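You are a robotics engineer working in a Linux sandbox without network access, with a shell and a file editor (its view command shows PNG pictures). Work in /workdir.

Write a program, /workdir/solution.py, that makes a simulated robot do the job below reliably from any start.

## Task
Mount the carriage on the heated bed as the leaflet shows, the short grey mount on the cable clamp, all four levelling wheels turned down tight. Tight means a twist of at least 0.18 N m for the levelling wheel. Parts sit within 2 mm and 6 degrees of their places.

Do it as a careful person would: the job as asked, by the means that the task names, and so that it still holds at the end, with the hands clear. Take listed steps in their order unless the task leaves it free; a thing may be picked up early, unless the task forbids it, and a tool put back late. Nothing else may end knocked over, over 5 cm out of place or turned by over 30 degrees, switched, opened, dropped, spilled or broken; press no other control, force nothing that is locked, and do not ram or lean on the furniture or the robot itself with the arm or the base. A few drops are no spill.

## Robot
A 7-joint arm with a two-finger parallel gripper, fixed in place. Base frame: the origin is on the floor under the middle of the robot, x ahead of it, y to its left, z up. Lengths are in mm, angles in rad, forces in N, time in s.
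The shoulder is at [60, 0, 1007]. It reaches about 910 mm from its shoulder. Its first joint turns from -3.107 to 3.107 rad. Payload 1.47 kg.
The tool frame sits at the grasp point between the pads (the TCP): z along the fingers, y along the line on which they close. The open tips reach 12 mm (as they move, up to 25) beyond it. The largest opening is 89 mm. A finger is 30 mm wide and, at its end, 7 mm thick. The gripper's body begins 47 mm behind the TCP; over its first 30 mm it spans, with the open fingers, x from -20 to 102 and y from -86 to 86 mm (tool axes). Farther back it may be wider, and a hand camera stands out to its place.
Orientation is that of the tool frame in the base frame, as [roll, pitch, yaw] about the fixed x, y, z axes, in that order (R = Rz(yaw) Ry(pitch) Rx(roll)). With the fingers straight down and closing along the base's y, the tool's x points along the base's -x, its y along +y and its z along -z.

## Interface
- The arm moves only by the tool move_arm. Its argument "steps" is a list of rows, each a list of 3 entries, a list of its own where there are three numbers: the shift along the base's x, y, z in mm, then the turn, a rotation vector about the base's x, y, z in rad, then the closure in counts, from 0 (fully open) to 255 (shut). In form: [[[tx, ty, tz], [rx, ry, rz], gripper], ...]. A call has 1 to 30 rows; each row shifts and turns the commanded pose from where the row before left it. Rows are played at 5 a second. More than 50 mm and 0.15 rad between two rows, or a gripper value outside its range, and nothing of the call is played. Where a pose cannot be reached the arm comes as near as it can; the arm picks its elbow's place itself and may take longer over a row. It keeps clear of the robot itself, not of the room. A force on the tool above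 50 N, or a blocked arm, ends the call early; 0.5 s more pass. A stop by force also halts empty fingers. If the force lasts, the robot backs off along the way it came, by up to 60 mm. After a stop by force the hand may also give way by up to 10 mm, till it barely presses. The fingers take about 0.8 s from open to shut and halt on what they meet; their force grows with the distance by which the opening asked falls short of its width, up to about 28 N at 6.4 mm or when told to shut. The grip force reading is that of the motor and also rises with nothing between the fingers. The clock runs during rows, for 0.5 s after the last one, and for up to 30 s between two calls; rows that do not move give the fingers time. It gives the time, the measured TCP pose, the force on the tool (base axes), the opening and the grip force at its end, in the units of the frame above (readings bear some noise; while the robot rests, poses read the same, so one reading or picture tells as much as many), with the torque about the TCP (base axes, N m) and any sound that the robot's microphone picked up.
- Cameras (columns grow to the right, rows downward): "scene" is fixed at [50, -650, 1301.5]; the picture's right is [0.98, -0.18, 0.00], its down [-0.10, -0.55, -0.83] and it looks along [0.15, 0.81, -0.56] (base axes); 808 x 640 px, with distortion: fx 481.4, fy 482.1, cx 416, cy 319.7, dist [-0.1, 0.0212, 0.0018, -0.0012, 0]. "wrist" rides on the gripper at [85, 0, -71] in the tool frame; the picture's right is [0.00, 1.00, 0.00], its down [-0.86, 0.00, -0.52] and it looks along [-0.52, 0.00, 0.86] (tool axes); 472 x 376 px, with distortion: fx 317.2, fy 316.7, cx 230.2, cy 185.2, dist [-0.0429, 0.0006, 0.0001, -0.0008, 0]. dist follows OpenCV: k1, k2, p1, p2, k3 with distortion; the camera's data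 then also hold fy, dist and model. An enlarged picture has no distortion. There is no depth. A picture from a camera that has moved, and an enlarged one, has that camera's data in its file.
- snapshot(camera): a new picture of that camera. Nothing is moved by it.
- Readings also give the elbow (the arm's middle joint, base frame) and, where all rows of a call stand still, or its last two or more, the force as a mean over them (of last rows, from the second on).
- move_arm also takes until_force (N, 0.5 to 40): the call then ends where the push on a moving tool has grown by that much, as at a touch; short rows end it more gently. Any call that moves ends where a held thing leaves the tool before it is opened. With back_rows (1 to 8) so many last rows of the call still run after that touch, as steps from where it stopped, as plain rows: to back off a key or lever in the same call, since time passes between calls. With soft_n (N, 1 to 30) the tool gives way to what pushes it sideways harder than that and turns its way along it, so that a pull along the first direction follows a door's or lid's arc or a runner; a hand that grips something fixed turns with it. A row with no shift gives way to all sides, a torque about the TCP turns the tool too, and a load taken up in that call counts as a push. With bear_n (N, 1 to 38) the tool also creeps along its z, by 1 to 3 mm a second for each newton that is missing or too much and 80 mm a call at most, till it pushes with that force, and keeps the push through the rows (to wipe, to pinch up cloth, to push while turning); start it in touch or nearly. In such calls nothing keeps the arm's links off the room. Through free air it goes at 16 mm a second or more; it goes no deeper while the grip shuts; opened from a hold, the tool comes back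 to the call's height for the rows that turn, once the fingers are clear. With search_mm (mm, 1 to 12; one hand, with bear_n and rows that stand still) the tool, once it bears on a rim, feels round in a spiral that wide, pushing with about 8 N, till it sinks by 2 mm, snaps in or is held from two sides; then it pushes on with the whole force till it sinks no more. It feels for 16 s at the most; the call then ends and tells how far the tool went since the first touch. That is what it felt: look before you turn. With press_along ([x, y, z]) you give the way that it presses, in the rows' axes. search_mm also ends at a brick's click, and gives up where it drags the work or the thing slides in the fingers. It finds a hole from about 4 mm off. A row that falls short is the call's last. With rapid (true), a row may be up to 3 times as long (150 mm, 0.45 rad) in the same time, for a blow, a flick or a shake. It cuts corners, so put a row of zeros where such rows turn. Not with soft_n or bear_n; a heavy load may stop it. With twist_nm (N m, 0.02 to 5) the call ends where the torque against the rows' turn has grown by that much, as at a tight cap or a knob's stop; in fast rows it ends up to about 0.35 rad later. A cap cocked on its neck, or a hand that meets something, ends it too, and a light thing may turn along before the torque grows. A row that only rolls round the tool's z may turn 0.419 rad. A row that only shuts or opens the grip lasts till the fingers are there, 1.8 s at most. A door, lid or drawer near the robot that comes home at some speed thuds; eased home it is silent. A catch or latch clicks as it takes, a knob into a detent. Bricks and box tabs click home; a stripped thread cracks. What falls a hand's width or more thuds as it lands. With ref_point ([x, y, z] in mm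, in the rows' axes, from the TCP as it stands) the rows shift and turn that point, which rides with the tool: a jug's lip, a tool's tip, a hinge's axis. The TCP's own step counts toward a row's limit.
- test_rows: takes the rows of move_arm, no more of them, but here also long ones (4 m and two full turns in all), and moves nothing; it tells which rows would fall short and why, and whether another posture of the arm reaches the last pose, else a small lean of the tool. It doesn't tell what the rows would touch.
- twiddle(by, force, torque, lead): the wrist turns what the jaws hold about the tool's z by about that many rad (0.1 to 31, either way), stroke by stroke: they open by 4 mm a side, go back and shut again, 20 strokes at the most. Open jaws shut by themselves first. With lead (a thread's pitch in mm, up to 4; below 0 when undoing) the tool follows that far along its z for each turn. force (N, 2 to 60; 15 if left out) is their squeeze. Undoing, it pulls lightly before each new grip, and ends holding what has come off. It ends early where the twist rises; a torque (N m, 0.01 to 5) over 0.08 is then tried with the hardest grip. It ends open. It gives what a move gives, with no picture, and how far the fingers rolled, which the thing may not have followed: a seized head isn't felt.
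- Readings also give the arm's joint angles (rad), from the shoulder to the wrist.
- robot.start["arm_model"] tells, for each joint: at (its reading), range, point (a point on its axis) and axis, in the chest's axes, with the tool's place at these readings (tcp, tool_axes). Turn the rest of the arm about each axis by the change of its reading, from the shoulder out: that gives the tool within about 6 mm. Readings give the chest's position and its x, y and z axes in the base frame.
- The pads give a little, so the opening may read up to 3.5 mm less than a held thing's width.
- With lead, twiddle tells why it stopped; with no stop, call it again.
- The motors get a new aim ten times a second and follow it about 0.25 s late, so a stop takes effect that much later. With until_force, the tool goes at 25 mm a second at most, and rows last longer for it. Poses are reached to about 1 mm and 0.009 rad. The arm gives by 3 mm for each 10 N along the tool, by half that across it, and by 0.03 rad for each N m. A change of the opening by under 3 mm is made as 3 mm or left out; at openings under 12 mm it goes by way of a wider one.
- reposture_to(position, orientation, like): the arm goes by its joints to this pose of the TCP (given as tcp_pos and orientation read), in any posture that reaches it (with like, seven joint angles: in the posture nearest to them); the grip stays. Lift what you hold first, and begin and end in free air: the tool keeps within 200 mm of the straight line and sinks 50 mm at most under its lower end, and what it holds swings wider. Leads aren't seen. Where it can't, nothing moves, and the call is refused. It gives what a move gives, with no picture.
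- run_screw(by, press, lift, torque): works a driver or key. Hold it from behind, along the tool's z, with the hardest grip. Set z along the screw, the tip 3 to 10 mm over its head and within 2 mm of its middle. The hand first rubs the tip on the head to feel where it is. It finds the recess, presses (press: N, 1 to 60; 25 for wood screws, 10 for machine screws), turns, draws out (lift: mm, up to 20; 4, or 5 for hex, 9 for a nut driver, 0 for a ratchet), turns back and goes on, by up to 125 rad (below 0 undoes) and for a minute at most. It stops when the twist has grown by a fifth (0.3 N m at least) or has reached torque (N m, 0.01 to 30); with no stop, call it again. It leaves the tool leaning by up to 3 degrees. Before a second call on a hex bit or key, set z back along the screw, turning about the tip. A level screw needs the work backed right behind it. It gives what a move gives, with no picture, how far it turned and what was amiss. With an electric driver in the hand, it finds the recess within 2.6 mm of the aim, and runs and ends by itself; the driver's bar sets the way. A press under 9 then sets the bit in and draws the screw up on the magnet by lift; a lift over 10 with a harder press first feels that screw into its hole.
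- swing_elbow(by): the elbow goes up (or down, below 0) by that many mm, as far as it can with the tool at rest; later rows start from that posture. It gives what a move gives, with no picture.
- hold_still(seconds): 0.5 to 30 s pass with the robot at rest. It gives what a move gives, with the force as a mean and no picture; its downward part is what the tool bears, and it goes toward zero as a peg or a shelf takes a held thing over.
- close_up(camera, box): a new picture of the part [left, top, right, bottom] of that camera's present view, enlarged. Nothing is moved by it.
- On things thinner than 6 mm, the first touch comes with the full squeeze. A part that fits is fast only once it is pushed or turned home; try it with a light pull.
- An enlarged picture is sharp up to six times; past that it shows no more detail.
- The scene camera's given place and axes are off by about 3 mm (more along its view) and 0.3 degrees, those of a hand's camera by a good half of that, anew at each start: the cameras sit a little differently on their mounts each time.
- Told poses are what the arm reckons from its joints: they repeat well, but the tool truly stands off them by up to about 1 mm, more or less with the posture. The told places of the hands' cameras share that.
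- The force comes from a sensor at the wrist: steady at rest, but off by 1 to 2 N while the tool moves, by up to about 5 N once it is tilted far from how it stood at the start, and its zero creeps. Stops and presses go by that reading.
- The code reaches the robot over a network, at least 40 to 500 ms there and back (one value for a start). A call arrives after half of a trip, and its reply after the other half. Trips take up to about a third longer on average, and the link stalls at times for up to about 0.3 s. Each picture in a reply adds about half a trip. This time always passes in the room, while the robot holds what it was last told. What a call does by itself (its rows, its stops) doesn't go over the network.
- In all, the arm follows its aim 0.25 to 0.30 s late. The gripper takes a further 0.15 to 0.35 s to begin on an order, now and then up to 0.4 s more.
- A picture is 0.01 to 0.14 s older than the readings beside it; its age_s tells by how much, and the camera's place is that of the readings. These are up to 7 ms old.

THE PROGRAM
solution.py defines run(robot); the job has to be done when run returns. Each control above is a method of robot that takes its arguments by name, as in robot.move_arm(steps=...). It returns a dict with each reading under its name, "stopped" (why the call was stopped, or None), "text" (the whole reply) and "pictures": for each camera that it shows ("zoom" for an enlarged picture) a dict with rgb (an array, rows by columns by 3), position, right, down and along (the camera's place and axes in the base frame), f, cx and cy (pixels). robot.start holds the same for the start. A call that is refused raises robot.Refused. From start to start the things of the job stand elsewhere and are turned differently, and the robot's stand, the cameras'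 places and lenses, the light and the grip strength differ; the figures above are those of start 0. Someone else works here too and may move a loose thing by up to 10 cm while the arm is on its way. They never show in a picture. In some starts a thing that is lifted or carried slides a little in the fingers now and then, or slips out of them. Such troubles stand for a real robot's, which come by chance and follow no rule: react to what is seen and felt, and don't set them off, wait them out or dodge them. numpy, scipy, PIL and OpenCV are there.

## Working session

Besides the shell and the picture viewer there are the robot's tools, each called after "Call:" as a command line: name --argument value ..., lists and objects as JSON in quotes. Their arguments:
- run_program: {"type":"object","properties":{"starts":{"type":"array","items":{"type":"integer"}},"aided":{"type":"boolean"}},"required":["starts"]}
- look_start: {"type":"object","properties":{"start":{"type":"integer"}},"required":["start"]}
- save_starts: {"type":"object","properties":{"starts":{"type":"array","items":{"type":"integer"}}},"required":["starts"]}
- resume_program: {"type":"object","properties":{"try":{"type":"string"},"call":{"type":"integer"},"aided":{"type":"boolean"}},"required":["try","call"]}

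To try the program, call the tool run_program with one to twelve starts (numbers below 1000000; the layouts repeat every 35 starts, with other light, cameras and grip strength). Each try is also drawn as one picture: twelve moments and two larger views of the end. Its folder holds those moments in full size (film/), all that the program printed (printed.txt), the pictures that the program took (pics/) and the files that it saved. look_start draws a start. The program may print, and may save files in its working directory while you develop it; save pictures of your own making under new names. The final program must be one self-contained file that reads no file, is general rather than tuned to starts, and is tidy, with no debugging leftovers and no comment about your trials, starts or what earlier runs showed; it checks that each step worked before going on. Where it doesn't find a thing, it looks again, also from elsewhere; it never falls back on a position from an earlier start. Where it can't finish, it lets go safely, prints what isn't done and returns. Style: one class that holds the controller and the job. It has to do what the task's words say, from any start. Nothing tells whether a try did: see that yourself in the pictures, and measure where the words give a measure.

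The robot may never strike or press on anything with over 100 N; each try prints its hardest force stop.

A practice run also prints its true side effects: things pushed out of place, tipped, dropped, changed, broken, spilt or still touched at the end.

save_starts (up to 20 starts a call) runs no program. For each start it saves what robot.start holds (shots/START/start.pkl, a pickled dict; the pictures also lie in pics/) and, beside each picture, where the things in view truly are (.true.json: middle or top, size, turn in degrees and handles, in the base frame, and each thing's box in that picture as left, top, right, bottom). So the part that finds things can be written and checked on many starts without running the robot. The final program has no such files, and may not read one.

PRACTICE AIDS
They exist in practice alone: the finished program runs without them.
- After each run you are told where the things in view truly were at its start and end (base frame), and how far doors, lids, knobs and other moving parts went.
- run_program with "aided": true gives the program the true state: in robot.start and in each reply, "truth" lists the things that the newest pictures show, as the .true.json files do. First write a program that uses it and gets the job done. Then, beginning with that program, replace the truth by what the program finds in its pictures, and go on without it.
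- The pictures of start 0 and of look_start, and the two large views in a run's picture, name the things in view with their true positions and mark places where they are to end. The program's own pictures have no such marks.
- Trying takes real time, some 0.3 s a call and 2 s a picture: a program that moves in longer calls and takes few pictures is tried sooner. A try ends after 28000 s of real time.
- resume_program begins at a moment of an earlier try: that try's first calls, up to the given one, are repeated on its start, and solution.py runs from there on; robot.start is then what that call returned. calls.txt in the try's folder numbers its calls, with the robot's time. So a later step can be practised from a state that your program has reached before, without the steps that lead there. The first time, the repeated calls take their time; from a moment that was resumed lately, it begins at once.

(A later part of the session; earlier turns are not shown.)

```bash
        self.log("grasp", self.state["opening"], "moved", moved, quality)
        if moved > 0.5 or quality < 0.6:
            middle = carry(pose, thing.middle)
            poses = [frame(middle + axes @ (x, 0, z), axes @ (0, tilt, 0)) @ frame(-middle) @ pose
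                     for x in (-4, 0, 4) for z in (-2, 2, 6) for tilt in (-0.25, 0, 0.25)]
            seen, quality = best_fit(view, thing, poses + [pose], (6, 0.5, 6, 0.01, 0.3, 0.2), axes=axes)
            seen, quality = best_fit(view, thing, phases_of(thing, seen), (3, 0.5, 3, 0.01, 0.1, 0.1), axes=axes)
            self.log("SLID", axes.T @ (seen[:3, 3] - pose[:3, 3]), axes.T @ turn_between(pose, seen), quality)
        if quality < 0.45:
            raise RuntimeError(f"the {thing.name} is not seen in the fingers")
        self.grasp = inv(self.tool) @ seen
        return view

    def aim(self, thing, seat):
        """The tool pose that brings the held part to its seat."""
        if thing.round:
            yaw = self.easy_yaw(seat[:3, 3] + (0, 0, 28), -STROKE_END if thing is WHEEL else None)
            return level(seat[:3, 3], yaw - yaw_of(inv(self.grasp))) @ inv(self.grasp)
        turns = (0, np.pi) if thing is CARRIAGE else (0,)
        return max((seat @ level((0, 0, 0), turn) @ inv(self.grasp) for turn in turns),
                   key=lambda goal: self.ease(goal) - abs(self.last_joint(goal) - self.last_joint(self.tool)))

    def put(self, thing, place):
        """Threads the held part on its screws, lowers it as far as it goes and lets go of it."""
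        clear = SCREW_TOP - place[2]
        hover = clear + (28 if thing is WHEEL else 14)
        seat = inv(self.bed) @ self.aim(thing, self.bed @ frame(place)) @ self.grasp
        self.travel(lifted(self.bed @ seat @ inv(self.grasp), hover))
        for nudge in ((0, 0), (0, 0), (1.3, 0), (-1.3, 0), (0, 1.3), (0, -1.3), (2.6, 0), (-2.6, 0)):
            self.track_bed(place)
            view = self.check_grasp()
            target = self.bed @ seat
            if thing.round:
                view.screens = [view.screens[0], (thing, self.tool @ self.grasp)]
                screw = self.bed @ frame(place * (1, 1, 0))
                seen, quality = fit(view, SCREW, screw, (1, 1, 0.05, 1e-4, 1e-4, 1e-4), (1.5, 1, 0.6, 0.4))
                self.log("screw", (seen - screw)[:3, 3], quality)
                if quality > 0.7:
                    target = frame((seen - screw)[:3, 3]) @ target
            goal = target @ inv(self.grasp) @ frame((*nudge, 0))
            if lean_of(goal) < np.pi - 0.3:
                raise RuntimeError(f"the {thing.name} has tipped in the fingers")
            self.move(lifted(goal, clear + 3), rest=0)
            self.settle(lifted(goal, clear + 3), carry(self.grasp, thing.holes), 0.4)
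            self.log("settled", (self.tool @ self.grasp - goal @ self.grasp)[:3, 3])
            stopped = self.move(lifted(self.tool, goal[2, 3] - 1.5 - self.tool[2, 3]), 2, 0, until_force=5)
            self.log("lowered", self.tool[:3, 3] - goal[:3, 3], self.state["force"], stopped)
            if thing is WHEEL and self.start_thread(target):
                return
            if thing is not WHEEL and self.tool[2, 3] - goal[2, 3] < (clear - 12 if thing.round else 4):
                self.let_go()
                return self.move(lifted(self.tool, 75 if thing is CARRIAGE else 35))
            self.move(lifted(goal, hover))
        raise RuntimeError(f"the {thing.name} does not go on its screw")

    def let_go(self):
        self.held = None
        self.set_opening(self.state["opening"] + 9)

    def set_down(self, tilt=None):
        """Puts the held part on a free place of the bench; with a tilt, the hand leans back to stand it up."""
        thing, middle = self.held, carry(self.grasp, self.held.middle)
        places = [place for place, _ in self.vacated[::-1]]
        if tilt or not places:
            places += [carry(self.bed, (x, y, 0)) for x, y in ((-150, -60), (150, -60), (0, -150), (-150, 40), (150, 40))]
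        others = [place for _, place in self.sighted]
        goals = []
        for place in places:
            poses = [hand((0, 0, 0), self.bearing(place) + np.pi + turn) @ frame(turn=(0, tilt or 0.0, 0))
                     for turn in np.arange(-1.2, 1.3, 0.3)]
            if not tilt and self.vacated:
                poses = [self.vacated[-1][1]]
            for pose in poses:
                pose = frame(place - carry(pose, middle)) @ pose
                lowest = carry(pose, np.vstack([carry(self.grasp, thing.hull), (-15, 0, 25), (15, 0, 25)]))[:, 2].min()
                goals.append(lifted(pose, self.bench - lowest))

        def merit(goal):
            spine = carry(goal, [(0, 0, z) for z in range(-200, 30, 20)])
            bed = np.abs(carry(inv(self.bed), spine)[:, :2]).max(1).min() - BOARD - 15
            free = min([length(place[:2] - carry(goal, middle)[:2]) - 40 for place in others], default=30)
            reach = 60 - abs(length(goal[:2, 3] - self.shoulder) - 600) / 3
            return min(self.ease(goal), bed, free, reach) - 3 * abs(self.last_joint(goal))

        goal = max(goals, key=merit) if tilt else goals[0]
        self.travel(lifted(goal, 20))
        self.move(lifted(goal, -3), 2, 0, until_force=3)
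        self.sighted.insert(0, (thing, carry(self.tool, middle)))
        self.let_go()
        self.move(self.tool @ frame((0, 0, -35)), 10)

    # ------------------------------------------------------------ wheels

    def turn_about(self, centre, angle, step, rest=2, **guards):
        """Turns the hand clockwise about an upright axis while it follows the thread."""
        turns = np.linspace(0, angle, int(abs(angle) / step) + 2)
        return self.follow([frame(centre) @ level((0, 0, -PITCH * turn / (2 * np.pi)), -turn) @ frame(-centre) @ self.tool
                            for turn in turns], rest, **guards)

    def sweep(self, way):
        """How far the hand can turn on the spot, clockwise (way 1) or back (way -1)."""
        angles = np.arange(0, max(0.0, STROKE_END - way * self.last_joint(self.tool)) + 0.01, 0.1)
        free = [self.headroom(self.tool @ level((0, 0, 0), way * angle)) > 8 for angle in angles]
        return angles[max(0, (free + [False]).index(False) - 1)]

    def start_thread(self, seat):
        """Turns the held wheel on to its screw under a light push; tells whether it took."""
        centre, angle = seat[:3, 3], self.sweep(1)
        self.turn_about(centre, angle, 0.14, bear_n=3.0, twist_nm=0.12)
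        self.play([STILL] * 2)
        depth = self.bed[2, 3] + SCREW_TOP - (self.tool @ self.grasp)[2, 3]
        self.log("thread", angle, "depth", depth, self.state["force"], self.state["ft_torque"])
        if depth > 2.0:
            self.held = None
            return True
        self.turn_about(centre, -self.sweep(-1), 0.14)
        return False

    def regrip_wheel(self, place, height):
        """Lets go of a wheel on its screw, turns back and takes it anew; gives its height over its seat."""
        self.set_opening(WHEEL.width + 9)
        seat = self.bed @ frame(place)
        tips = finger_reach(WHEEL.width) + 5
        goal = hand(seat[:3, 3] + (0, 0, height + tips), yaw_of(self.tool))
        back = [goal @ level((0, 0, 0), -turn) for turn in np.linspace(0, self.sweep(-1), 15)]
        self.follow(self.path(self.tool, goal, 8) + back[1:])
        view = self.look(carry(lifted(seat, height), WHEEL.hull), 1.3)
        pose, quality = best_fit(view, WHEEL, phases_of(WHEEL, lifted(seat, height)), (2, 2, 2, 0.02, 0.02, 0.1))
        self.log("wheel", pose[:3, 3] - seat[:3, 3], lean_of(pose), quality, self.state["joint angles"])
        if quality < 0.5 or lean_of(pose) > 0.1:
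            raise RuntimeError("the levelling wheel does not sit on its screw")
        self.bed = frame((pose - seat)[:3, 3] * (1, 1, 0)) @ self.bed
        self.settle(hand(pose[:3, 3] + (0, 0, tips), yaw_of(self.tool)), np.zeros((1, 3)), 0.7)
        self.set_opening(0)
        if abs(self.state["opening"] - WHEEL.width) > 3:
            raise RuntimeError("the fingers missed the levelling wheel")
        return pose[2, 3] - seat[2, 3]

    def pull_tight(self):
        """Turns on in small steps until the twist is well over what is asked, or the pads slip; tells whether it is tight."""
        twists, slack = [], self.state["ft_torque"][2] * 0
        while self.sweep(1) > 0.05 and len(twists) < 30:
            self.turn_about(self.tool[:3, 3], 0.1, 0.06, 1)
            twists.append(self.state["ft_torque"][2] - slack)
            over = sum(twist > TIGHT + 0.03 for twist in twists)
            if min(twists[-2:]) > TIGHT + 0.08 and over >= 2 or over >= 5:
                self.log("TIGHT", np.array(twists))
                return True
        self.log("not yet tight", np.array(twists))
        return False

    def tighten(self, place, height):
        """Turns a wheel that sits on its screw down, stroke by stroke, until it is tight."""
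        for _ in range(18):
            height = self.regrip_wheel(place, height)
            start = self.last_joint(self.tool)
            stopped = self.turn_about(self.tool[:3, 3], self.sweep(1), 0.4, twist_nm=0.1)
            height = max(0.0, height - PITCH * (self.last_joint(self.tool) - start) / (2 * np.pi))
            if (stopped or self.state["ft_torque"][2] > 0.08) and self.pull_tight():
                self.set_opening(WHEEL.width + 9)
                return self.move(lifted(self.tool, 35))
        raise RuntimeError("the levelling wheel does not get tight")

    # ------------------------------------------------------------ the job

    def recover(self):
        """Empties and frees the hand after a mishap."""
        thing, self.held = self.held, None
        self.play([STILL] * 4)
        if thing and self.state["opening"] > self.held_width - 4:
            self.held = thing
            return self.set_down()
        if thing:
            below = carry(self.tool @ self.grasp, thing.middle)
            self.sighted.insert(0, (thing, np.r_[below[:2], self.bench + thing.middle[2]]))
        elif self.closure == SHUT:
            self.let_go()
        self.move(lifted(self.tool, max(0.0, self.bed[2, 3] + 85 - self.tool[2, 3])), 20)

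    def attempt(self, thing, place, first):
        """One go at a step; a later one starts with a look at what is on the screws already."""
        height = np.inf
        if not first and self.near_bed(self.tool[:3, 3], 40):
            self.face(carry(self.bed, place), 260 if thing is CARRIAGE else 190)
            height = self.height_on(thing, place)
        if height > (SCREW_TOP - place[2] - 1 if thing is WHEEL else 2):
            for _ in range(4):
                if self.pick(thing):
                    break
                self.set_down(1.0)
            else:
                raise RuntimeError(f"the {thing.name} does not stay upright")
            self.put(thing, place)
            height = (self.tool @ self.grasp)[2, 3] - self.bed[2, 3] - place[2]
        elif thing is WHEEL:
            self.set_opening(WHEEL.width + 9)
            above = carry(self.bed, place + (0, 0, height + finger_reach(WHEEL.width) + 20))
            self.travel(hand(above, self.easy_yaw(above)))
        if thing is WHEEL:
            self.tighten(place, height)
        if abs(self.height_on(thing, place)) > 2:
            self.sighted.insert(0, (thing, carry(self.bed, place + thing.middle)))
            raise RuntimeError(f"the {thing.name} is not down on its seat")

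    def install(self, thing, place):
        self.failed_grips, troubled = [], False
        for _ in range(10):
            try:
                if troubled:
                    self.recover()
                self.attempt(thing, place, not troubled)
                return self.placed.append((thing, frame(place)))
            except self.troubles as trouble:
                print(f"Trying again: {trouble}")
                troubled = True
        raise RuntimeError(f"the {thing.name} could not be mounted")

    def withdraw(self):
        """Leaves the hand empty and clear of the work."""
        for _ in range(2):
            try:
                if self.bed is not None:
                    self.recover()
                    place = carry(self.bed, (0, -60, 220))
                    self.travel(hand(place, self.easy_yaw(place)))
                return
            except self.troubles as trouble:
                print(f"While withdrawing: {trouble}")

    def log(self, *words):
        pass

    def run(self):
        try:
            self.find_bed()
            self.survey()
            self.calibrate()
            for thing, place in STEPS:
                self.install(thing, place)
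            print("The carriage is mounted and all four wheels are tight.")
        except (*self.troubles, LookupError) as trouble:
            left = ", ".join(thing.name for thing, _ in STEPS[len(self.placed):])
            print(f"Stopped: {trouble}. Not mounted: {left}.")
        self.withdraw()


def run(robot):
    BedAssembler(robot).run()
E
sed -i "s/('bed', 'bench', 'wood', 'leaflet', 'mount', 'grasp', 'camera')/('bed', 'wood', 'leaflet', 'grasp', 'camera', 'sighted', 'placed', 'vacated')/" src/dev.py
python3 - <<'E'
s=open('/workdir/my/rl.py').read()
s=s.replace("v.eye=v.eye@s.job['mount']; return v","v.eye=s.tool(n)@s.job['camera']@s.job.get('mount',np.eye(4)); return v")
open('/workdir/my/rl.py','w').write(s)
E
sh my/build.sh && cp solution.py my/sol.py && sh my/build.sh src/dev.py; python3 -m pyflakes solution.py 2>&1 | head
```

```text
python3.13: No module named pyflakes
```

```bash
cd /workdir && ls -la && wc -l src/*.py
```

```text
total 108
drwxr-xr-x  9 agent agent  4096 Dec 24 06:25 .
drwxr-xr-x 22 root  root   4096 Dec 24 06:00 ..
drwxr-xr-x  2 agent agent  4096 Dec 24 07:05 __pycache__
drwxr-xr-x  3 agent agent  4096 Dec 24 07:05 my
drwxr-xr-x  2 agent agent  4096 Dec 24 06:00 pics
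drwxr-xr-x 12 agent agent  4096 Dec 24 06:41 runs
drwxr-xr-x 14 agent agent  4096 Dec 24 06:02 shots
-rw-r--r--  1 agent agent 67862 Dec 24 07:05 solution.py
drwxr-xr-x  2 agent agent  4096 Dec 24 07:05 src
drwxr-xr-x  3 agent agent  4096 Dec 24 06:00 start0
  460 src/a_vision.py
  137 src/b_find.py
  700 src/c_job.py
   33 src/dev.py
 1330 total
```

```bash
cd /workdir && cat src/a_vision.py
```

```text
"""Assembles the printer bed of the leaflet: cable clamp, mounts, carriage, levelling wheels.

Lengths are in mm and angles in rad. Poses are 4 x 4 matrices in the robot's base frame.
Things are found by colour and then measured by fitting the edges of their shapes to the
pictures of the hand's camera, which is calibrated on the bed at the outset.
"""
from types import SimpleNamespace

import cv2
import numpy as np
from scipy.spatial.transform import Rotation

inv = np.linalg.inv


# ---------------------------------------------------------------- poses

def frame(place=(0, 0, 0), turn=(0, 0, 0)):
    pose = np.eye(4)
    pose[:3, :3] = Rotation.from_rotvec(turn).as_matrix()
    pose[:3, 3] = place
    return pose


def level(place, yaw=0.0):
    return frame(place, (0, 0, yaw))


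def hand(place, yaw):
    """Tool pose with the fingers straight down; at yaw 0 the camera looks along +x."""
    return level(place, yaw) @ np.diag([-1.0, 1.0, -1.0, 1.0])


def lifted(pose, height):
    return frame((0, 0, height)) @ pose


def carry(pose, points):
    return np.asarray(points, float) @ pose[:3, :3].T + pose[:3, 3]


def yaw_of(pose):
    return np.arctan2(-pose[0, 1], pose[1, 1])


def lean_of(pose):
    return np.arccos(np.clip(pose[2, 2], -1, 1))


def turn_between(start, end):
    return Rotation.from_matrix(end[:3, :3] @ start[:3, :3].T).as_rotvec()


def wrap(angle):
    return (angle + np.pi) % (2 * np.pi) - np.pi


def length(vectors):
    return np.linalg.norm(vectors, axis=-1)


def circle(count):
    angles = np.arange(count) * 2 * np.pi / count
    return np.c_[np.cos(angles), np.sin(angles), np.zeros(count)]


# ---------------------------------------------------------------- shapes

def box(x, y, z, colour):
    low, high = np.array([x, y, z], float).T
    return SimpleNamespace(centre=(low + high) / 2, half=(high - low) / 2, round=False, colour=colour)


def can(x, y, radius, z, colour):
    solid = box((x - radius, x + radius), (y - radius, y + radius), z, colour)
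    solid.round = True
    return solid


def rim(solid, side, inset=0.0):
    """Corners of a solid's top (side 1) or bottom (side -1)."""
    plan = circle(32) if solid.round else np.array([[1, 1, 0], [-1, 1, 0], [-1, -1, 0], [1, -1, 0]])
    return solid.centre + (plan + (0, 0, side)) * (solid.half - inset)


def corners(solid):
    return np.vstack([rim(solid, 1), rim(solid, -1)])


def loop(points):
    return list(zip(points, np.roll(points, -1, axis=0)))


def ring(x, y, z, radius):
    return loop((x, y, z) + radius * circle(20))


def lines_of(solids, bevel=0.5):
    """The edges of solids; a bevelled rim has two."""
    lines = []
    for solid in solids:
        for side in (-1, 1):
            lines += loop(rim(solid, side, (bevel, bevel, 0))) + loop(rim(solid, side, (0, 0, bevel)))
        if not solid.round:
            lines += zip(rim(solid, 1), rim(solid, -1))
    return lines


def dots_on(lines, spacing):
    """Points along straight lines, and the direction of the line at each."""
    points, ways = [np.zeros((0, 3))], [np.zeros((0, 3))]
    for start, end in lines:
        span = length(end - start)
        count = max(1, int(span / spacing))
        points.append(start + np.outer((np.arange(count) + 0.5) / count, end - start))
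        ways.append(np.tile((end - start) / span, (count, 1)))
    return np.vstack(points), np.vstack(ways)


def shape(name, solids, lines=(), spacing=1.5, smooth=(), **more):
    """A thing's solids and edges; the smooth solids also show their flanks as edges."""
    points, ways = dots_on(lines, spacing)
    hull = np.vstack([corners(solid) for solid in solids])
    return SimpleNamespace(name=name, solids=solids, points=points, ways=ways, spacing=spacing, smooth=smooth,
                           hull=hull, middle=(hull.min(0) + hull.max(0)) / 2, **more)


def part(name, solids, lines, colour, grip, width, rests, gap=12.0, holes=((0, 0, 0),), phases=(0.0,), **more):
    """A loose part, with its origin on its underside.

    The finger tips take it at grip, across its width, opened by gap more. It may come to rest
    turned by any of rests; phases are the turns about its axis that look different.
    """
    return shape(name, solids, lines, colour=colour, grip=np.array(grip, float), width=width, rests=rests,
                 gap=gap, holes=np.array(holes, float), phases=phases, round=len(holes) == 1, **more)


SCREWS = np.array([[-68.0, 54, 0], [-68, -54, 0], [68, -54, 0], [68, 54, 0]])
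SCREW_TOP = 29.0
PITCH = 0.8
BENCH_BELOW_BED = 14.0
PLATE = 81.5
BOARD = 97.5
CABLE_MARK = np.array([[-76.0, 43, 0], [-76, 65, 0], [-21, 65, 0], [-21, 43, 0]])
LEAFLET_WIDTH, LEAFLET_HEIGHT, LEAFLET_LEAN = 420.0, 270.0, 0.42


def bed_shape():
    """The bed in its holder; the origin is the middle of its top, and y points to the leaflet."""
    plate = box((-PLATE, PLATE), (-PLATE, PLATE), (-4, 0), "black")
    solids = [plate, box((-BOARD, BOARD), (-BOARD, BOARD), (-BENCH_BELOW_BED, -4), "wood")]
    for side in (-1, 1):
        across = sorted((83.5 * side, 94.5 * side))
        solids += [box((-25, 25), across, (-4, 2), "grey"), box(across, (-25, 25), (-4, 2), "grey")]
    solids += [can(x, y, 2.5, (0, SCREW_TOP - 1), "grey") for x, y, _ in SCREWS]
    return shape("heated bed", solids, loop(rim(plate, 1)), 2.5)


def screw_shape():
    solids = [can(0, 0, 2.5, (SCREW_TOP - 8, SCREW_TOP - 1), "grey")]
    return shape("screw", solids, ring(0, 0, SCREW_TOP, 1.5) + loop(rim(solids[0], 1)), 0.6, solids)


def clamp_shape():
    solids = [box((-9, 22), (-9, 9), (0, 3), "green"), box((22, 46), (-9, 9), (0, 13), "green")]
    lines = lines_of(solids) + ring(0, 0, 3, 3.1) + ring(34, 0, 13, 3) + ring(0, 0, 0, 3.1) + ring(34, 0, 0, 3)
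    lines += [(np.array([x, -9, 13.3]), np.array([x, 9, 13.3])) for x in (24.5, 27.5, 40.5, 43.5)]
    return part("cable clamp", solids, lines, "green", (31, 0, 3), 18.0, holes=[(0, 0, 0), (34, 0, 0)],
                rests=[(quarter * np.pi / 2, 0, 0) for quarter in range(4)])


def mount_shape(name, height, colour):
    solids = [can(0, 0, 8, (0, height), colour)]
    lines = lines_of(solids) + ring(0, 0, height, 3.5) + ring(0, 0, 0, 3.5)
    return part(name, solids, lines, colour, (0, 0, 4), 16.0, smooth=solids,
                rests=[(0, lean, 0) for lean in (0, 0.4, np.pi / 2)])


def carriage_shape():
    solids = [box((-44, 44), (-44, 44), (0, 3), "grey"), box((-6, 6), (-17, 17), (3, 21), "black")]
    for side in (-1, 1):
        solids += [box((-78, 78), sorted((44 * side, 64 * side)), (0, 3), "grey"),
                   box(sorted((17 * side, 41 * side)), (-24, 24), (3, 23), "blue")]
    lines = lines_of(solids[2:]) + loop(rim(solids[0], 1))
    for x, y, _ in SCREWS:
        lines += ring(x, y, 3, 3.2)
    return part("carriage", solids, lines, "blue", (0, 0, 6), 82.0, gap=7.0, holes=SCREWS, spacing=3.0,
                rests=[(0, 0, 0)])


def wheel_shape():
    solids = [can(0, 0, 17.2, (4, 12.6), "red"), can(0, 0, 6, (0, 4), "red")]
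    teeth = circle(80) * np.tile([18.9, 18.9, 17.3, 17.3], 20)[:, None]
    lines = loop(teeth * 0.985 + (0, 0, 12.8)) + loop(teeth + (0, 0, 4.2))
    lines += ring(0, 0, 13, 3.3) + ring(0, 0, 0, 3.3) + ring(0, 0, 0, 6)
    return part("levelling wheel", solids, lines, "red", (0, 0, 3), 38.0, phases=np.arange(4) * np.pi / 40,
                rests=[(0, lean, 0) for lean in (0, 0.35, np.pi / 2, np.pi - 0.35, np.pi)])


def finger_reach(opening):
    """How far the finger tips stand beyond the TCP."""
    return np.interp(opening, [0, 19, 33, 47, 68, 82, 89], [24.4, 25.3, 24.7, 23.4, 20.0, 15.5, 12.0])


def finger_shape(opening):
    tip, inner = finger_reach(opening), opening / 2 - 0.5
    solids = []
    for side in (-1, 1):
        for near, far, start, end in ((inner, inner + 8.5, 60, -0.5), (inner, inner + 16, 60, 16),
                                      (inner + 2, inner + 26, 60, 33), (inner + 8, 90, 100, 45)):
            solids.append(box((-17, 17), sorted((near * side, far * side)), (tip - start, tip - end), "black"))
    return shape("fingers", solids)


BED = bed_shape()
SCREW = screw_shape()
CLAMP = clamp_shape()
SHORT_MOUNT = mount_shape("short mount", 15.0, "grey")
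TALL_MOUNT = mount_shape("tall mount", 18.0, "orange")
CARRIAGE = carriage_shape()
WHEEL = wheel_shape()


def surface_under(things, points, floor):
    """The height of the upright (shape, pose) pairs, or of the floor, at some places."""
    heights = np.full(len(points), floor)
    for thing, pose in things:
        local = carry(inv(pose), points)
        for solid in thing.solids:
            offsets = np.abs(local - solid.centre)[:, :2] / (solid.half[:2] + 1)
            inside = (length(offsets) if solid.round else offsets.max(1)) < 1
            heights[inside] = np.maximum(heights[inside], pose[2, 3] + solid.centre[2] + solid.half[2])
    return heights


def hidden(thing, pose, points, eye):
    """Which points does the thing hide from the eye?"""
    back = inv(pose)
    points = carry(back, points)
    rays = carry(back, eye) - points + 1e-9
    hit = np.zeros(len(points), bool)
    for solid in thing.solids:
        half, start = solid.half - 0.15, points - solid.centre
        walls = np.stack([(-half - start) / rays, (half - start) / rays])
        near, far = walls.min(0).max(1), walls.max(0).min(1)
        if solid.round:
            a, b = (rays[:, :2] ** 2).sum(1), (rays * start)[:, :2].sum(1)
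            root = np.sqrt(np.maximum(b * b - a * ((start[:, :2] ** 2).sum(1) - half[0] ** 2), 0))
            near, far = np.maximum(near, (-b - root) / a), np.minimum(far, (-b + root) / a)
        hit |= far > np.maximum(near, 0)
    return hit


def outline(thing, pose, eye):
    """Points and directions of a thing's edges, with the flanks of its round solids."""
    flanks = []
    for solid in thing.smooth:
        x, y, _ = carry(inv(pose), eye) - solid.centre
        spread = np.arccos(min(1.0, solid.half[0] / max(np.hypot(x, y), 1e-6)))
        for angle in np.arctan2(y, x) + np.array([-spread, spread]):
            flanks.append([solid.centre + solid.half * (np.cos(angle), np.sin(angle), end) for end in (-1, 1)])
    points, ways = dots_on(flanks, thing.spacing)
    return carry(pose, np.vstack([thing.points, points])), np.vstack([thing.ways, ways]) @ pose[:3, :3].T


# ---------------------------------------------------------------- pictures

# log(red / green) and log(green / blue), counted from those of the bench's wood
HUES = [("wood", 0.0, 0.0), ("wood", 0.12, 0.08), ("wood", 0.05, 0.45), ("grey", -0.10, -0.23),
        ("green", -0.65, 0.30), ("blue", -0.60, -0.70), ("orange", 0.48, 0.14), ("orange", 0.85, 0.25),
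        ("red", 1.05, -0.14), ("red", 0.60, -0.20)]


def view_of(picture, screens=()):
    """A picture without distortion; screens are the (shape, pose) pairs that may hide things in it."""
    eye = np.eye(4)
    axes = np.c_[picture["right"], picture["down"], picture["along"]]
    eye[:3, :3], eye[:3, 3] = Rotation.from_matrix(axes).as_matrix(), picture["position"]
    f, cx, cy = picture["f"], picture["cx"], picture["cy"]
    rgb = np.ascontiguousarray(picture["rgb"][..., :3])
    if picture.get("dist") is not None:
        lens = np.array([[f, 0, cx], [0, picture.get("fy", f), cy], [0, 0, 1]])
        rgb = cv2.undistort(rgb, lens, np.array(picture["dist"], float), None,
                            np.array([[f, 0, cx], [0, f, cy], [0, 0, 1]]))
    return SimpleNamespace(rgb=rgb.astype(np.float32), eye=eye, f=f, centre=np.array([cx, cy]),
                           size=np.array(rgb.shape[1::-1]), screens=list(screens))


def project(view, points):
    local = carry(inv(view.eye), points)
    return view.centre + view.f * local[..., :2] / np.maximum(local[..., 2:], 1.0)


def on_plane(view, pixels, height):
    flat = (np.asarray(pixels, float) - view.centre) / view.f
    rays = np.concatenate([flat, np.ones_like(flat[..., :1])], -1) @ view.eye[:3, :3].T
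    return view.eye[:3, 3] + rays * (height - view.eye[2, 3]) / np.minimum(rays[..., 2:], -1e-3)


def in_view(view, points, border=2):
    pixels = project(view, points)
    return np.all((pixels > border) & (pixels < view.size - 1 - border), -1)


def sample(image, pixels):
    pixels = np.clip(pixels, -1e4, 1e4).astype(np.float32)
    return cv2.remap(image, pixels[..., 0], pixels[..., 1], cv2.INTER_LINEAR)


def silhouette(view, things, shades=None, grow=0.0):
    """What the (shape, pose) pairs cover in a picture, or only their solids of some colours."""
    mask = np.zeros(view.size[::-1], np.uint8)
    for thing, pose in things:
        for solid in thing.solids:
            if shades is None or solid.colour in shades:
                points = solid.centre + (corners(solid) - solid.centre) * (1 + grow / solid.half)
                pixels = np.clip(project(view, carry(pose, points)), -8000, 8000)
                cv2.fillConvexPoly(mask, cv2.convexHull(np.int32(pixels * 8)), 1, shift=3)
    return mask > 0


def tones(rgb):
    """Two hues and the brightness of each pixel, as logarithms."""
    logs = np.log(rgb + 8)
    return np.stack([logs[..., 0] - logs[..., 1], logs[..., 1] - logs[..., 2], logs.mean(-1)], -1)


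def wood_tone(rgb):
    """The tones of the wood in a picture of the bench."""
    tone = tones(cv2.GaussianBlur(rgb, (0, 0), 1.5)).reshape(-1, 3)
    warm = (np.abs(tone[:, 0] - 0.07) < 0.2) & (np.abs(tone[:, 1] - 0.27) < 0.17) & (tone[:, 2] > 4.3)
    return np.median(tone[warm], 0) if warm.sum() > 500 else np.array([0.07, 0.25, 5.0])


def colours(rgb, wood):
    """A mask for each colour name."""
    tone = tones(cv2.GaussianBlur(rgb, (0, 0), 1.0)) - wood
    nearest = np.argmin([(tone[..., 0] - a) ** 2 + (tone[..., 1] - b) ** 2 for _, a, b in HUES], 0)
    masks = {name: np.isin(nearest, [i for i, hue in enumerate(HUES) if hue[0] == name]) for name, _, _ in HUES}
    masks["bright"] = tone[..., 2]
    return masks


def opened(mask, size):
    size = max(1, int(size)) | 1
    disc = cv2.getStructuringElement(cv2.MORPH_ELLIPSE, (size, size))
    return cv2.morphologyEx(mask.astype(np.uint8), cv2.MORPH_OPEN, disc) > 0


def grown(mask, size):
    return cv2.distanceTransform((~mask).astype(np.uint8), cv2.DIST_L2, 3) <= size


def blobs(mask, least=10):
    """The connected parts of a mask, each with its holes filled."""
    for contour in cv2.findContours(mask.astype(np.uint8), cv2.RETR_EXTERNAL, cv2.CHAIN_APPROX_NONE)[0]:
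        if cv2.contourArea(contour) >= least:
            yield cv2.drawContours(np.zeros(mask.shape, np.uint8), [contour], -1, 1, -1) > 0


def middle_of(mask):
    moments = cv2.moments(mask.astype(np.uint8), True)
    return np.array([moments["m10"], moments["m01"]]) / max(moments["m00"], 1)


# ---------------------------------------------------------------- edge fitting

def match_edges(view, thing, pose, span):
    """Seeks each visible edge point of a thing in the picture, up to span mm to either side.

    Gives the points, the directions of the search, the gaps to the edges found and their weights.
    """
    eye = view.eye[:3, 3]
    points, ways = outline(thing, pose, eye)
    across = np.cross(points - eye, ways)
    seen = in_view(view, points, 4) & (length(across) > 0.3 * length(points - eye))
    for screen, place in [(thing, pose)] + view.screens:
        seen[seen] = ~hidden(screen, place, points[seen], eye)
    points, ways, across = points[seen], ways[seen], across[seen] / length(across[seen])[:, None]
    if len(points) < 8:
        return points, across, np.zeros(len(points)), np.zeros(len(points))
    pixel = np.median(length(points - eye)) / view.f
    span = max(span, 2.5 * pixel)
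    offsets = np.linspace(-span, span, 25)
    blur = max(0.8, span / 12 / pixel)
    smooth = cv2.GaussianBlur(view.rgb, (0, 0), blur)
    probes = points[:, None] + offsets[:, None] * across[:, None]
    profile = np.mean([sample(smooth, project(view, probes + shift * thing.spacing * ways[:, None]))
                       for shift in (-0.3, 0, 0.3)], 0)
    slope = np.gradient(profile, axis=1) * pixel / (span / 12) * np.hypot(blur, 1.2)
    grey = slope.mean(-1, keepdims=True)
    strength = length(slope - 0.6 * grey) / (np.median(profile, axis=(1, 2))[:, None] + 40)
    strength *= in_view(view, probes, 1)
    if thing is BED:
        strength *= grey[..., 0] > 0
    left, here, right = strength[:, :-2], strength[:, 1:-1], strength[:, 2:]
    merit = here * (here >= left) * (here >= right) * np.exp(-(offsets[1:-1] / (0.7 * span)) ** 2)
    rows, best = np.arange(len(points)), merit.argmax(1)
    left, here, right = left[rows, best], here[rows, best], right[rows, best]
    fine = np.clip(0.5 * (right - left) / np.maximum(2 * here - left - right, 1e-9), -0.5, 0.5)
    weights = np.clip((here - 0.008) / 0.025, 0, 1) * (merit[rows, best] > 0)
    return points, across, offsets[best + 1] + fine * span / 12, weights


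def robust_step(jacobian, gaps, weights, drift, spread, scale):
    """A Gauss-Newton step that discounts stray edges and is drawn back by the prior."""
    step = np.zeros(len(spread))
    for width in (3 * scale, 1.5 * scale, scale, scale):
        weight = weights / (1 + ((gaps - jacobian @ step) / width) ** 2) / (4 * scale) ** 2
        normal = jacobian.T @ (jacobian * weight[:, None]) + np.diag(spread ** -2.0)
        step = np.linalg.solve(normal, jacobian.T @ (weight * gaps) - drift / spread ** 2)
    return step


def fit(view, thing, pose, spread, spans=(3, 2, 1.2, 0.7, 0.7), axes=np.eye(3)):
    """Refines a pose; spread is how far it may shift along and turn about the given axes.

    Gives the pose and the share of its edges that the picture bears out.
    """
    spread, drift = np.array(spread, float), np.zeros(6)
    for span in spans:
        points, across, gaps, weights = match_edges(view, thing, pose, span)
        middle = carry(pose, thing.middle)
        jacobian = np.c_[across @ axes, np.cross(points - middle, across) @ axes]
        step = robust_step(jacobian, gaps, weights, drift, spread, span / 5)
        drift += step
        pose = frame(middle + axes @ step[:3], axes @ step[3:]) @ frame(-middle) @ pose
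    if len(gaps) < 8:
        return pose, 0.0
    near = max(0.3, 0.8 * length(middle - view.eye[:3, 3]) / view.f)
    return pose, float(np.mean(weights * np.exp(-((gaps - jacobian @ step) / near) ** 2 / 2)))


def best_fit(view, thing, poses, spread, **options):
    return max((fit(view, thing, pose, spread, **options) for pose in poses), key=lambda found: found[1])


def phases_of(thing, pose):
    return [pose @ level((0, 0, 0), phase) for phase in thing.phases]


def calibrate(views, bed):
    """Fits the bed's pose and the error of the camera's mount to views from several sides."""
    told, mount, drift = [view.eye for view in views], np.eye(4), np.zeros(12)
    spread = np.array([30, 30, 30, 1e-3, 1e-3, 0.2, 2, 2, 2, 0.004, 0.004, 0.004])
    for span in (5, 4, 2.5, 1.5, 1.5, 1.5):
        rows = []
        for view in views:
            points, across, gaps, weights = match_edges(view, BED, bed, span)
            axes = view.eye[:3, :3]
            rows.append(np.c_[across, np.cross(points - bed[:3, 3], across), -across @ axes,
                              -np.cross(points - view.eye[:3, 3], across) @ axes, gaps, weights])
        rows = np.vstack(rows)
        step = robust_step(rows[:, :12], rows[:, 12], rows[:, 13], drift, spread, span / 3)
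        drift += step
        bed = level(bed[:3, 3] + step[:3], yaw_of(bed) + step[5])
        mount = mount @ frame(step[6:9], step[9:])
        for view, eye in zip(views, told):
            view.eye = eye @ mount
    return bed, mount
```

```bash
cd /workdir && cat src/b_find.py; cat src/dev.py; cat my/build.sh; cat my/rl.py
```

```text
# ---------------------------------------------------------------- finding things

def plan_view(view, centre, half, step):
    """The picture laid flat on a level plane: colours, a mask of what is seen, and the points."""
    ticks = np.arange(-half, half, step)
    points = carry(centre, np.stack([*np.meshgrid(ticks, ticks), np.zeros((len(ticks),) * 2)], -1))
    pixels = project(view, points)
    clear = ~silhouette(view, view.screens, grow=2) & (view.rgb.max(-1) > 0)
    return sample(view.rgb, pixels), sample(clear.astype(np.float32), pixels) > 0.99, points


def spot_beds(view, height):
    """Poses of the dark squares on wood that could be the bed, the likeliest first."""
    step = 3.0
    rgb, seen, points = plan_view(view, level((0, 0, height)), 1100, step)
    masks = colours(rgb, wood_tone(rgb[::2, ::2]))
    found = []
    for blob in blobs(opened(masks["grey"] & (masks["bright"] < -0.3) & seen, 3), 1000):
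        core = opened(blob, 60 / step)
        around = grown(core, 40 / step) & ~grown(core, 10 / step) & seen
        if core.sum() < 900 or around.sum() < 100:
            continue
        _, sides, angle = cv2.minAreaRect(np.argwhere(core)[:, ::-1].astype(np.float32))
        scale = np.mean(sides) * step / (2 * PLATE)
        merit = masks["wood"][around].mean() * min(sides) / max(sides) * core.sum() / np.prod(sides)
        if merit > 0.35 and 0.65 < scale < 1.5:
            eye = view.eye[:3, 3]
            middle = points[core].mean(0)
            found.append((merit - abs(np.log(scale)), level(middle, np.radians(angle)),
                          level(eye + (middle - eye) / scale, np.radians(angle))))
    return [entry[1:] for entry in sorted(found, key=lambda entry: -entry[0])]


def turn_by_mark(view, bed):
    """Turns the bed's pose so that the printed cable box lies at its first screw; None without one."""
    points, ways = dots_on(loop(CABLE_MARK), 2.0)
    offsets = np.array([-3, -1, 0, 1, 3])[:, None] * np.cross(ways, (0, 0, 1))[:, None]
    poses = [bed @ level((0, 0, 0), quarter * np.pi / 2) for quarter in range(4)]
    marks = []
    for pose in poses:
        grey = sample(view.rgb, project(view, carry(pose, points[:, None] + offsets))).mean(-1)
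        marks.append(np.mean(grey[:, 1:4].max(1) > 1.15 * grey[:, [0, 4]].max(1)))
    return poses[np.argmax(marks)] if max(marks) > 0.45 else None


def part_mask(view, thing, wood):
    """The pixels that have a part's colour and do not belong to something already known."""
    masks = colours(view.rgb, wood)
    shades = ("red", "orange") if thing.colour in ("red", "orange") else (thing.colour,)
    mask = np.any([masks[shade] for shade in shades], 0) & (view.rgb.max(-1) > 20)
    if thing.colour == "grey":
        mask &= masks["bright"] > np.where(silhouette(view, view.screens, ["black"], 1.5), -0.42, -1.3)
    return mask & ~silhouette(view, view.screens, shades, 1.5) & ~silhouette(view, view.screens[:1], grow=1.5)


def spot_parts(view, thing, wood, bench):
    """Patches of a part's colour and roughly its size, as (place, mask, misfit in size) triples."""
    mm = view.f / (view.eye[2, 3] - bench)
    mask = opened(part_mask(view, thing, wood), (4 if thing.colour == "grey" else 1.5) * mm)
    found = []
    for group in blobs(grown(mask, {"blue": 19, "green": 3}.get(thing.colour, 0) * mm)):
        patch = group & mask if thing is CARRIAGE else group & ~grown(~group, 3 * mm * (thing is CLAMP))
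        place = on_plane(view, middle_of(patch), bench + thing.middle[2])
        expected = silhouette(view, [(thing, level(place - thing.middle))], [thing.colour]).sum()
        if patch.any() and 0.35 * expected < patch.sum() < (2.4 if thing is WHEEL else 5) * expected:
            found.append((place, patch, abs(np.log(patch.sum() / expected))))
    return found


def overlay(drawn, patch):
    """The shift in pixels that best lays a silhouette on a patch, and how well they then agree."""
    halo = grown(drawn, 3) & ~drawn
    left, top, width, height = cv2.boundingRect((drawn | halo).astype(np.uint8))
    stamp = (drawn / drawn.sum() - 0.8 * halo / max(halo.sum(), 1))[top:top + height, left:left + width]
    x, y, across, down = cv2.boundingRect(patch.astype(np.uint8))
    field = np.pad(patch[y:y + down, x:x + across], ((height, height), (width, width)))
    _, score, _, corner = cv2.minMaxLoc(cv2.matchTemplate(field.astype(np.float32), stamp.astype(np.float32), cv2.TM_CCORR))
    return np.array([x - width - left, y - height - top]) + corner, score


def resting_poses(view, thing, patch, floor):
    """For each way in which a part may lie on a floor, the poses that best explain a patch, with their scores."""
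    target, found = middle_of(patch), []
    for rest in thing.rests:
        trials = []
        for yaw in [0.0] if thing.round and abs(np.sin(length(rest))) < 0.01 else np.arange(0, 2 * np.pi, 0.16):
            pose = level((0, 0, 0), yaw) @ frame(turn=rest)
            pose = lifted(pose, floor - carry(pose, thing.hull)[:, 2].min())
            middle = carry(pose, thing.middle)
            place = on_plane(view, target, middle[2])
            drawn = silhouette(view, [(thing, frame(place - middle) @ pose)], [thing.colour])
            if drawn.any():
                shift, score = overlay(drawn, patch)
                trials.append((score, frame(on_plane(view, target + shift, middle[2]) - middle) @ pose))
        found += sorted(trials, key=lambda trial: -trial[0])[:4 if thing is CARRIAGE else 2]
    return found


def colour_share(view, thing, pose, wood):
    """How much of a part at this pose has the part's colour in the picture."""
    drawn = silhouette(view, [(thing, pose)], [thing.colour]) & ~silhouette(view, view.screens[:1])
    masks = colours(view.rgb, wood)
    right = masks["red"] | masks["orange"] if thing.colour in ("red", "orange") else masks[thing.colour]
    return (right & drawn).sum() / max(drawn.sum(), 1)


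def spot_leaflet(views, bed, wood):
    """The foot of the leaflet behind the bed, as a pose (x along it, y into it) and half its length."""
    step, feet = 2.0, []
    for view in views:
        bare = SimpleNamespace(**{**vars(view), "screens": view.screens[:1]})
        rgb, seen, points = plan_view(bare, lifted(bed, -BENCH_BELOW_BED), 500, step)
        masks = colours(rgb, wood)
        paper = opened(masks["grey"] & (masks["bright"] > -0.25) & seen, 5)
        for blob in blobs(grown(paper, 3), 4000):
            front = blob.argmax(0)
            for column in np.flatnonzero(blob.any(0) & (front > 300)):
                before = (slice(front[column] - 5, front[column]), column)
                if (masks["wood"][before] & seen[before]).all():
                    feet.append(points[front[column] + 3, column])
    if len(feet) < 50:
        return None
    feet = carry(inv(bed), feet)
    votes = []
    for turn in np.arange(-0.7, 0.7, 0.015):
        depth = feet @ (-np.sin(turn), np.cos(turn), 0)
        counts, limits = np.histogram(depth, np.arange(0, 700, 3))
        counts = np.convolve(counts, (1, 1, 1), "same")
        votes.append((counts.max(), turn, limits[counts.argmax()] + 1.5))
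    _, turn, depth = max(votes)
    line = level((0, 0, -BENCH_BELOW_BED), turn) @ frame((0, depth, 0))
    feet = carry(inv(line), feet)
    left, right = np.percentile(feet[np.abs(feet[:, 1]) < 6, 0], (0.5, 99.5))
    half = (right - left) / 2 + max(0.0, LEAFLET_WIDTH - (right - left))
    return bed @ line @ frame(((left + right) / 2, 0, 0)), half


import pickle, traceback
np.set_printoptions(precision=2, suppress=True, linewidth=220)
_run = run
class _Proxy:
    def __init__(s, robot):
        s._r = robot; s.start = robot.start; s.Refused = robot.Refused; s.calls = []
    def __getattr__(s, name):
        def call(**kw):
            try:
                r = getattr(s._r, name)(**kw)
            except s.Refused as e:
                print('REFUSED', name, e); s.calls.append((name, kw, str(e))); raise
            q = dict(r); q['pictures'] = {c: {k: v for k, v in p.items() if k != 'rgb'} for c, p in (r.get('pictures') or {}).items()}
            s.calls.append((name, kw, q))
            extra = [l for l in r['text'].split('\n') if l.split(':')[0] not in ('clock','tcp_pos','orientation','force','mean force','ft_torque','opening','gripper_force','joint angles','elbow','chest position','chest axes',"joints allow a turn about the tool's z of")]
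            if name not in ('close_up', 'snapshot') and extra and not (len(extra) == 1 and 'by as much as was asked' in extra[0]):
                print('   #', len(s.calls), name, extra)
            return r
        return call
def _log(self, *words):
    print(f"{self.state['clock']:6.1f} #{len(self.robot.calls)}", *[(round(float(w), 2) if isinstance(w, float) else w) for w in words], flush=True)
BedAssembler.log = _log
def run(robot):
    p = _Proxy(robot)
    job = BedAssembler(p)
    try:
        job.run()
    except Exception:
        traceback.print_exc(file=__import__('sys').stdout)
    pickle.dump((robot.start, p.calls), open('calls.pkl', 'wb'))
    pickle.dump({k: getattr(job, k) for k in ('bed', 'wood', 'leaflet', 'grasp', 'camera', 'sighted', 'placed', 'vacated')}, open('job.pkl', 'wb'))
cd /workdir; cat src/a_vision.py src/b_find.py src/c_job.py "$@" > solution.py; python3 -m py_compile solution.py
import sys,pickle,glob; sys.path.insert(0,'/workdir/my')
import sol as S, numpy as np, cv2
from ov import overlay; from showlog import sheet
np.set_printoptions(precision=2,suppress=True,linewidth=200)
class Run:
    def __init__(s,name):
        s.dir=glob.glob(f'/workdir/runs/{name}*')[0]
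        s.start,s.calls=pickle.load(open(s.dir+'/calls.pkl','rb')); s.job=pickle.load(open(s.dir+'/job.pkl','rb'))
    def state(s,n):
        while s.calls[n-1][0] in('close_up','snapshot') or isinstance(s.calls[n-1][2],str): n-=1
        return s.calls[n-1][2]
    def tool(s,n):
        r=s.state(n); return S.frame(r['tcp_pos'],S.Rotation.from_euler('xyz',r['orientation']).as_rotvec())
    def view(s,n,screens=()):
        (c,p),=s.calls[n-1][2]['pictures'].items(); p=dict(p)
        p['rgb']=s.rgb(n)
        v=S.view_of(p,[(S.finger_shape(s.state(n)['opening']),s.tool(n))]+list(screens)); v.eye=s.tool(n)@s.job['camera']@s.job.get('mount',np.eye(4)); return v
    def rgb(s,n):
        files=sorted((f for f in glob.glob(s.dir+'/pics/*.png') if '/000_' not in f),key=lambda f:int(f.split('/')[-1].split('_')[0]))
        ns=s.pics(); files=files[len(files)-len(ns):]
        return cv2.imread(files[ns.index(n)])[...,::-1]
    def pics(s): return [i+1 for i,c in enumerate(s.calls) if c[0] in('close_up','snapshot') and not isinstance(c[2],str)]
```

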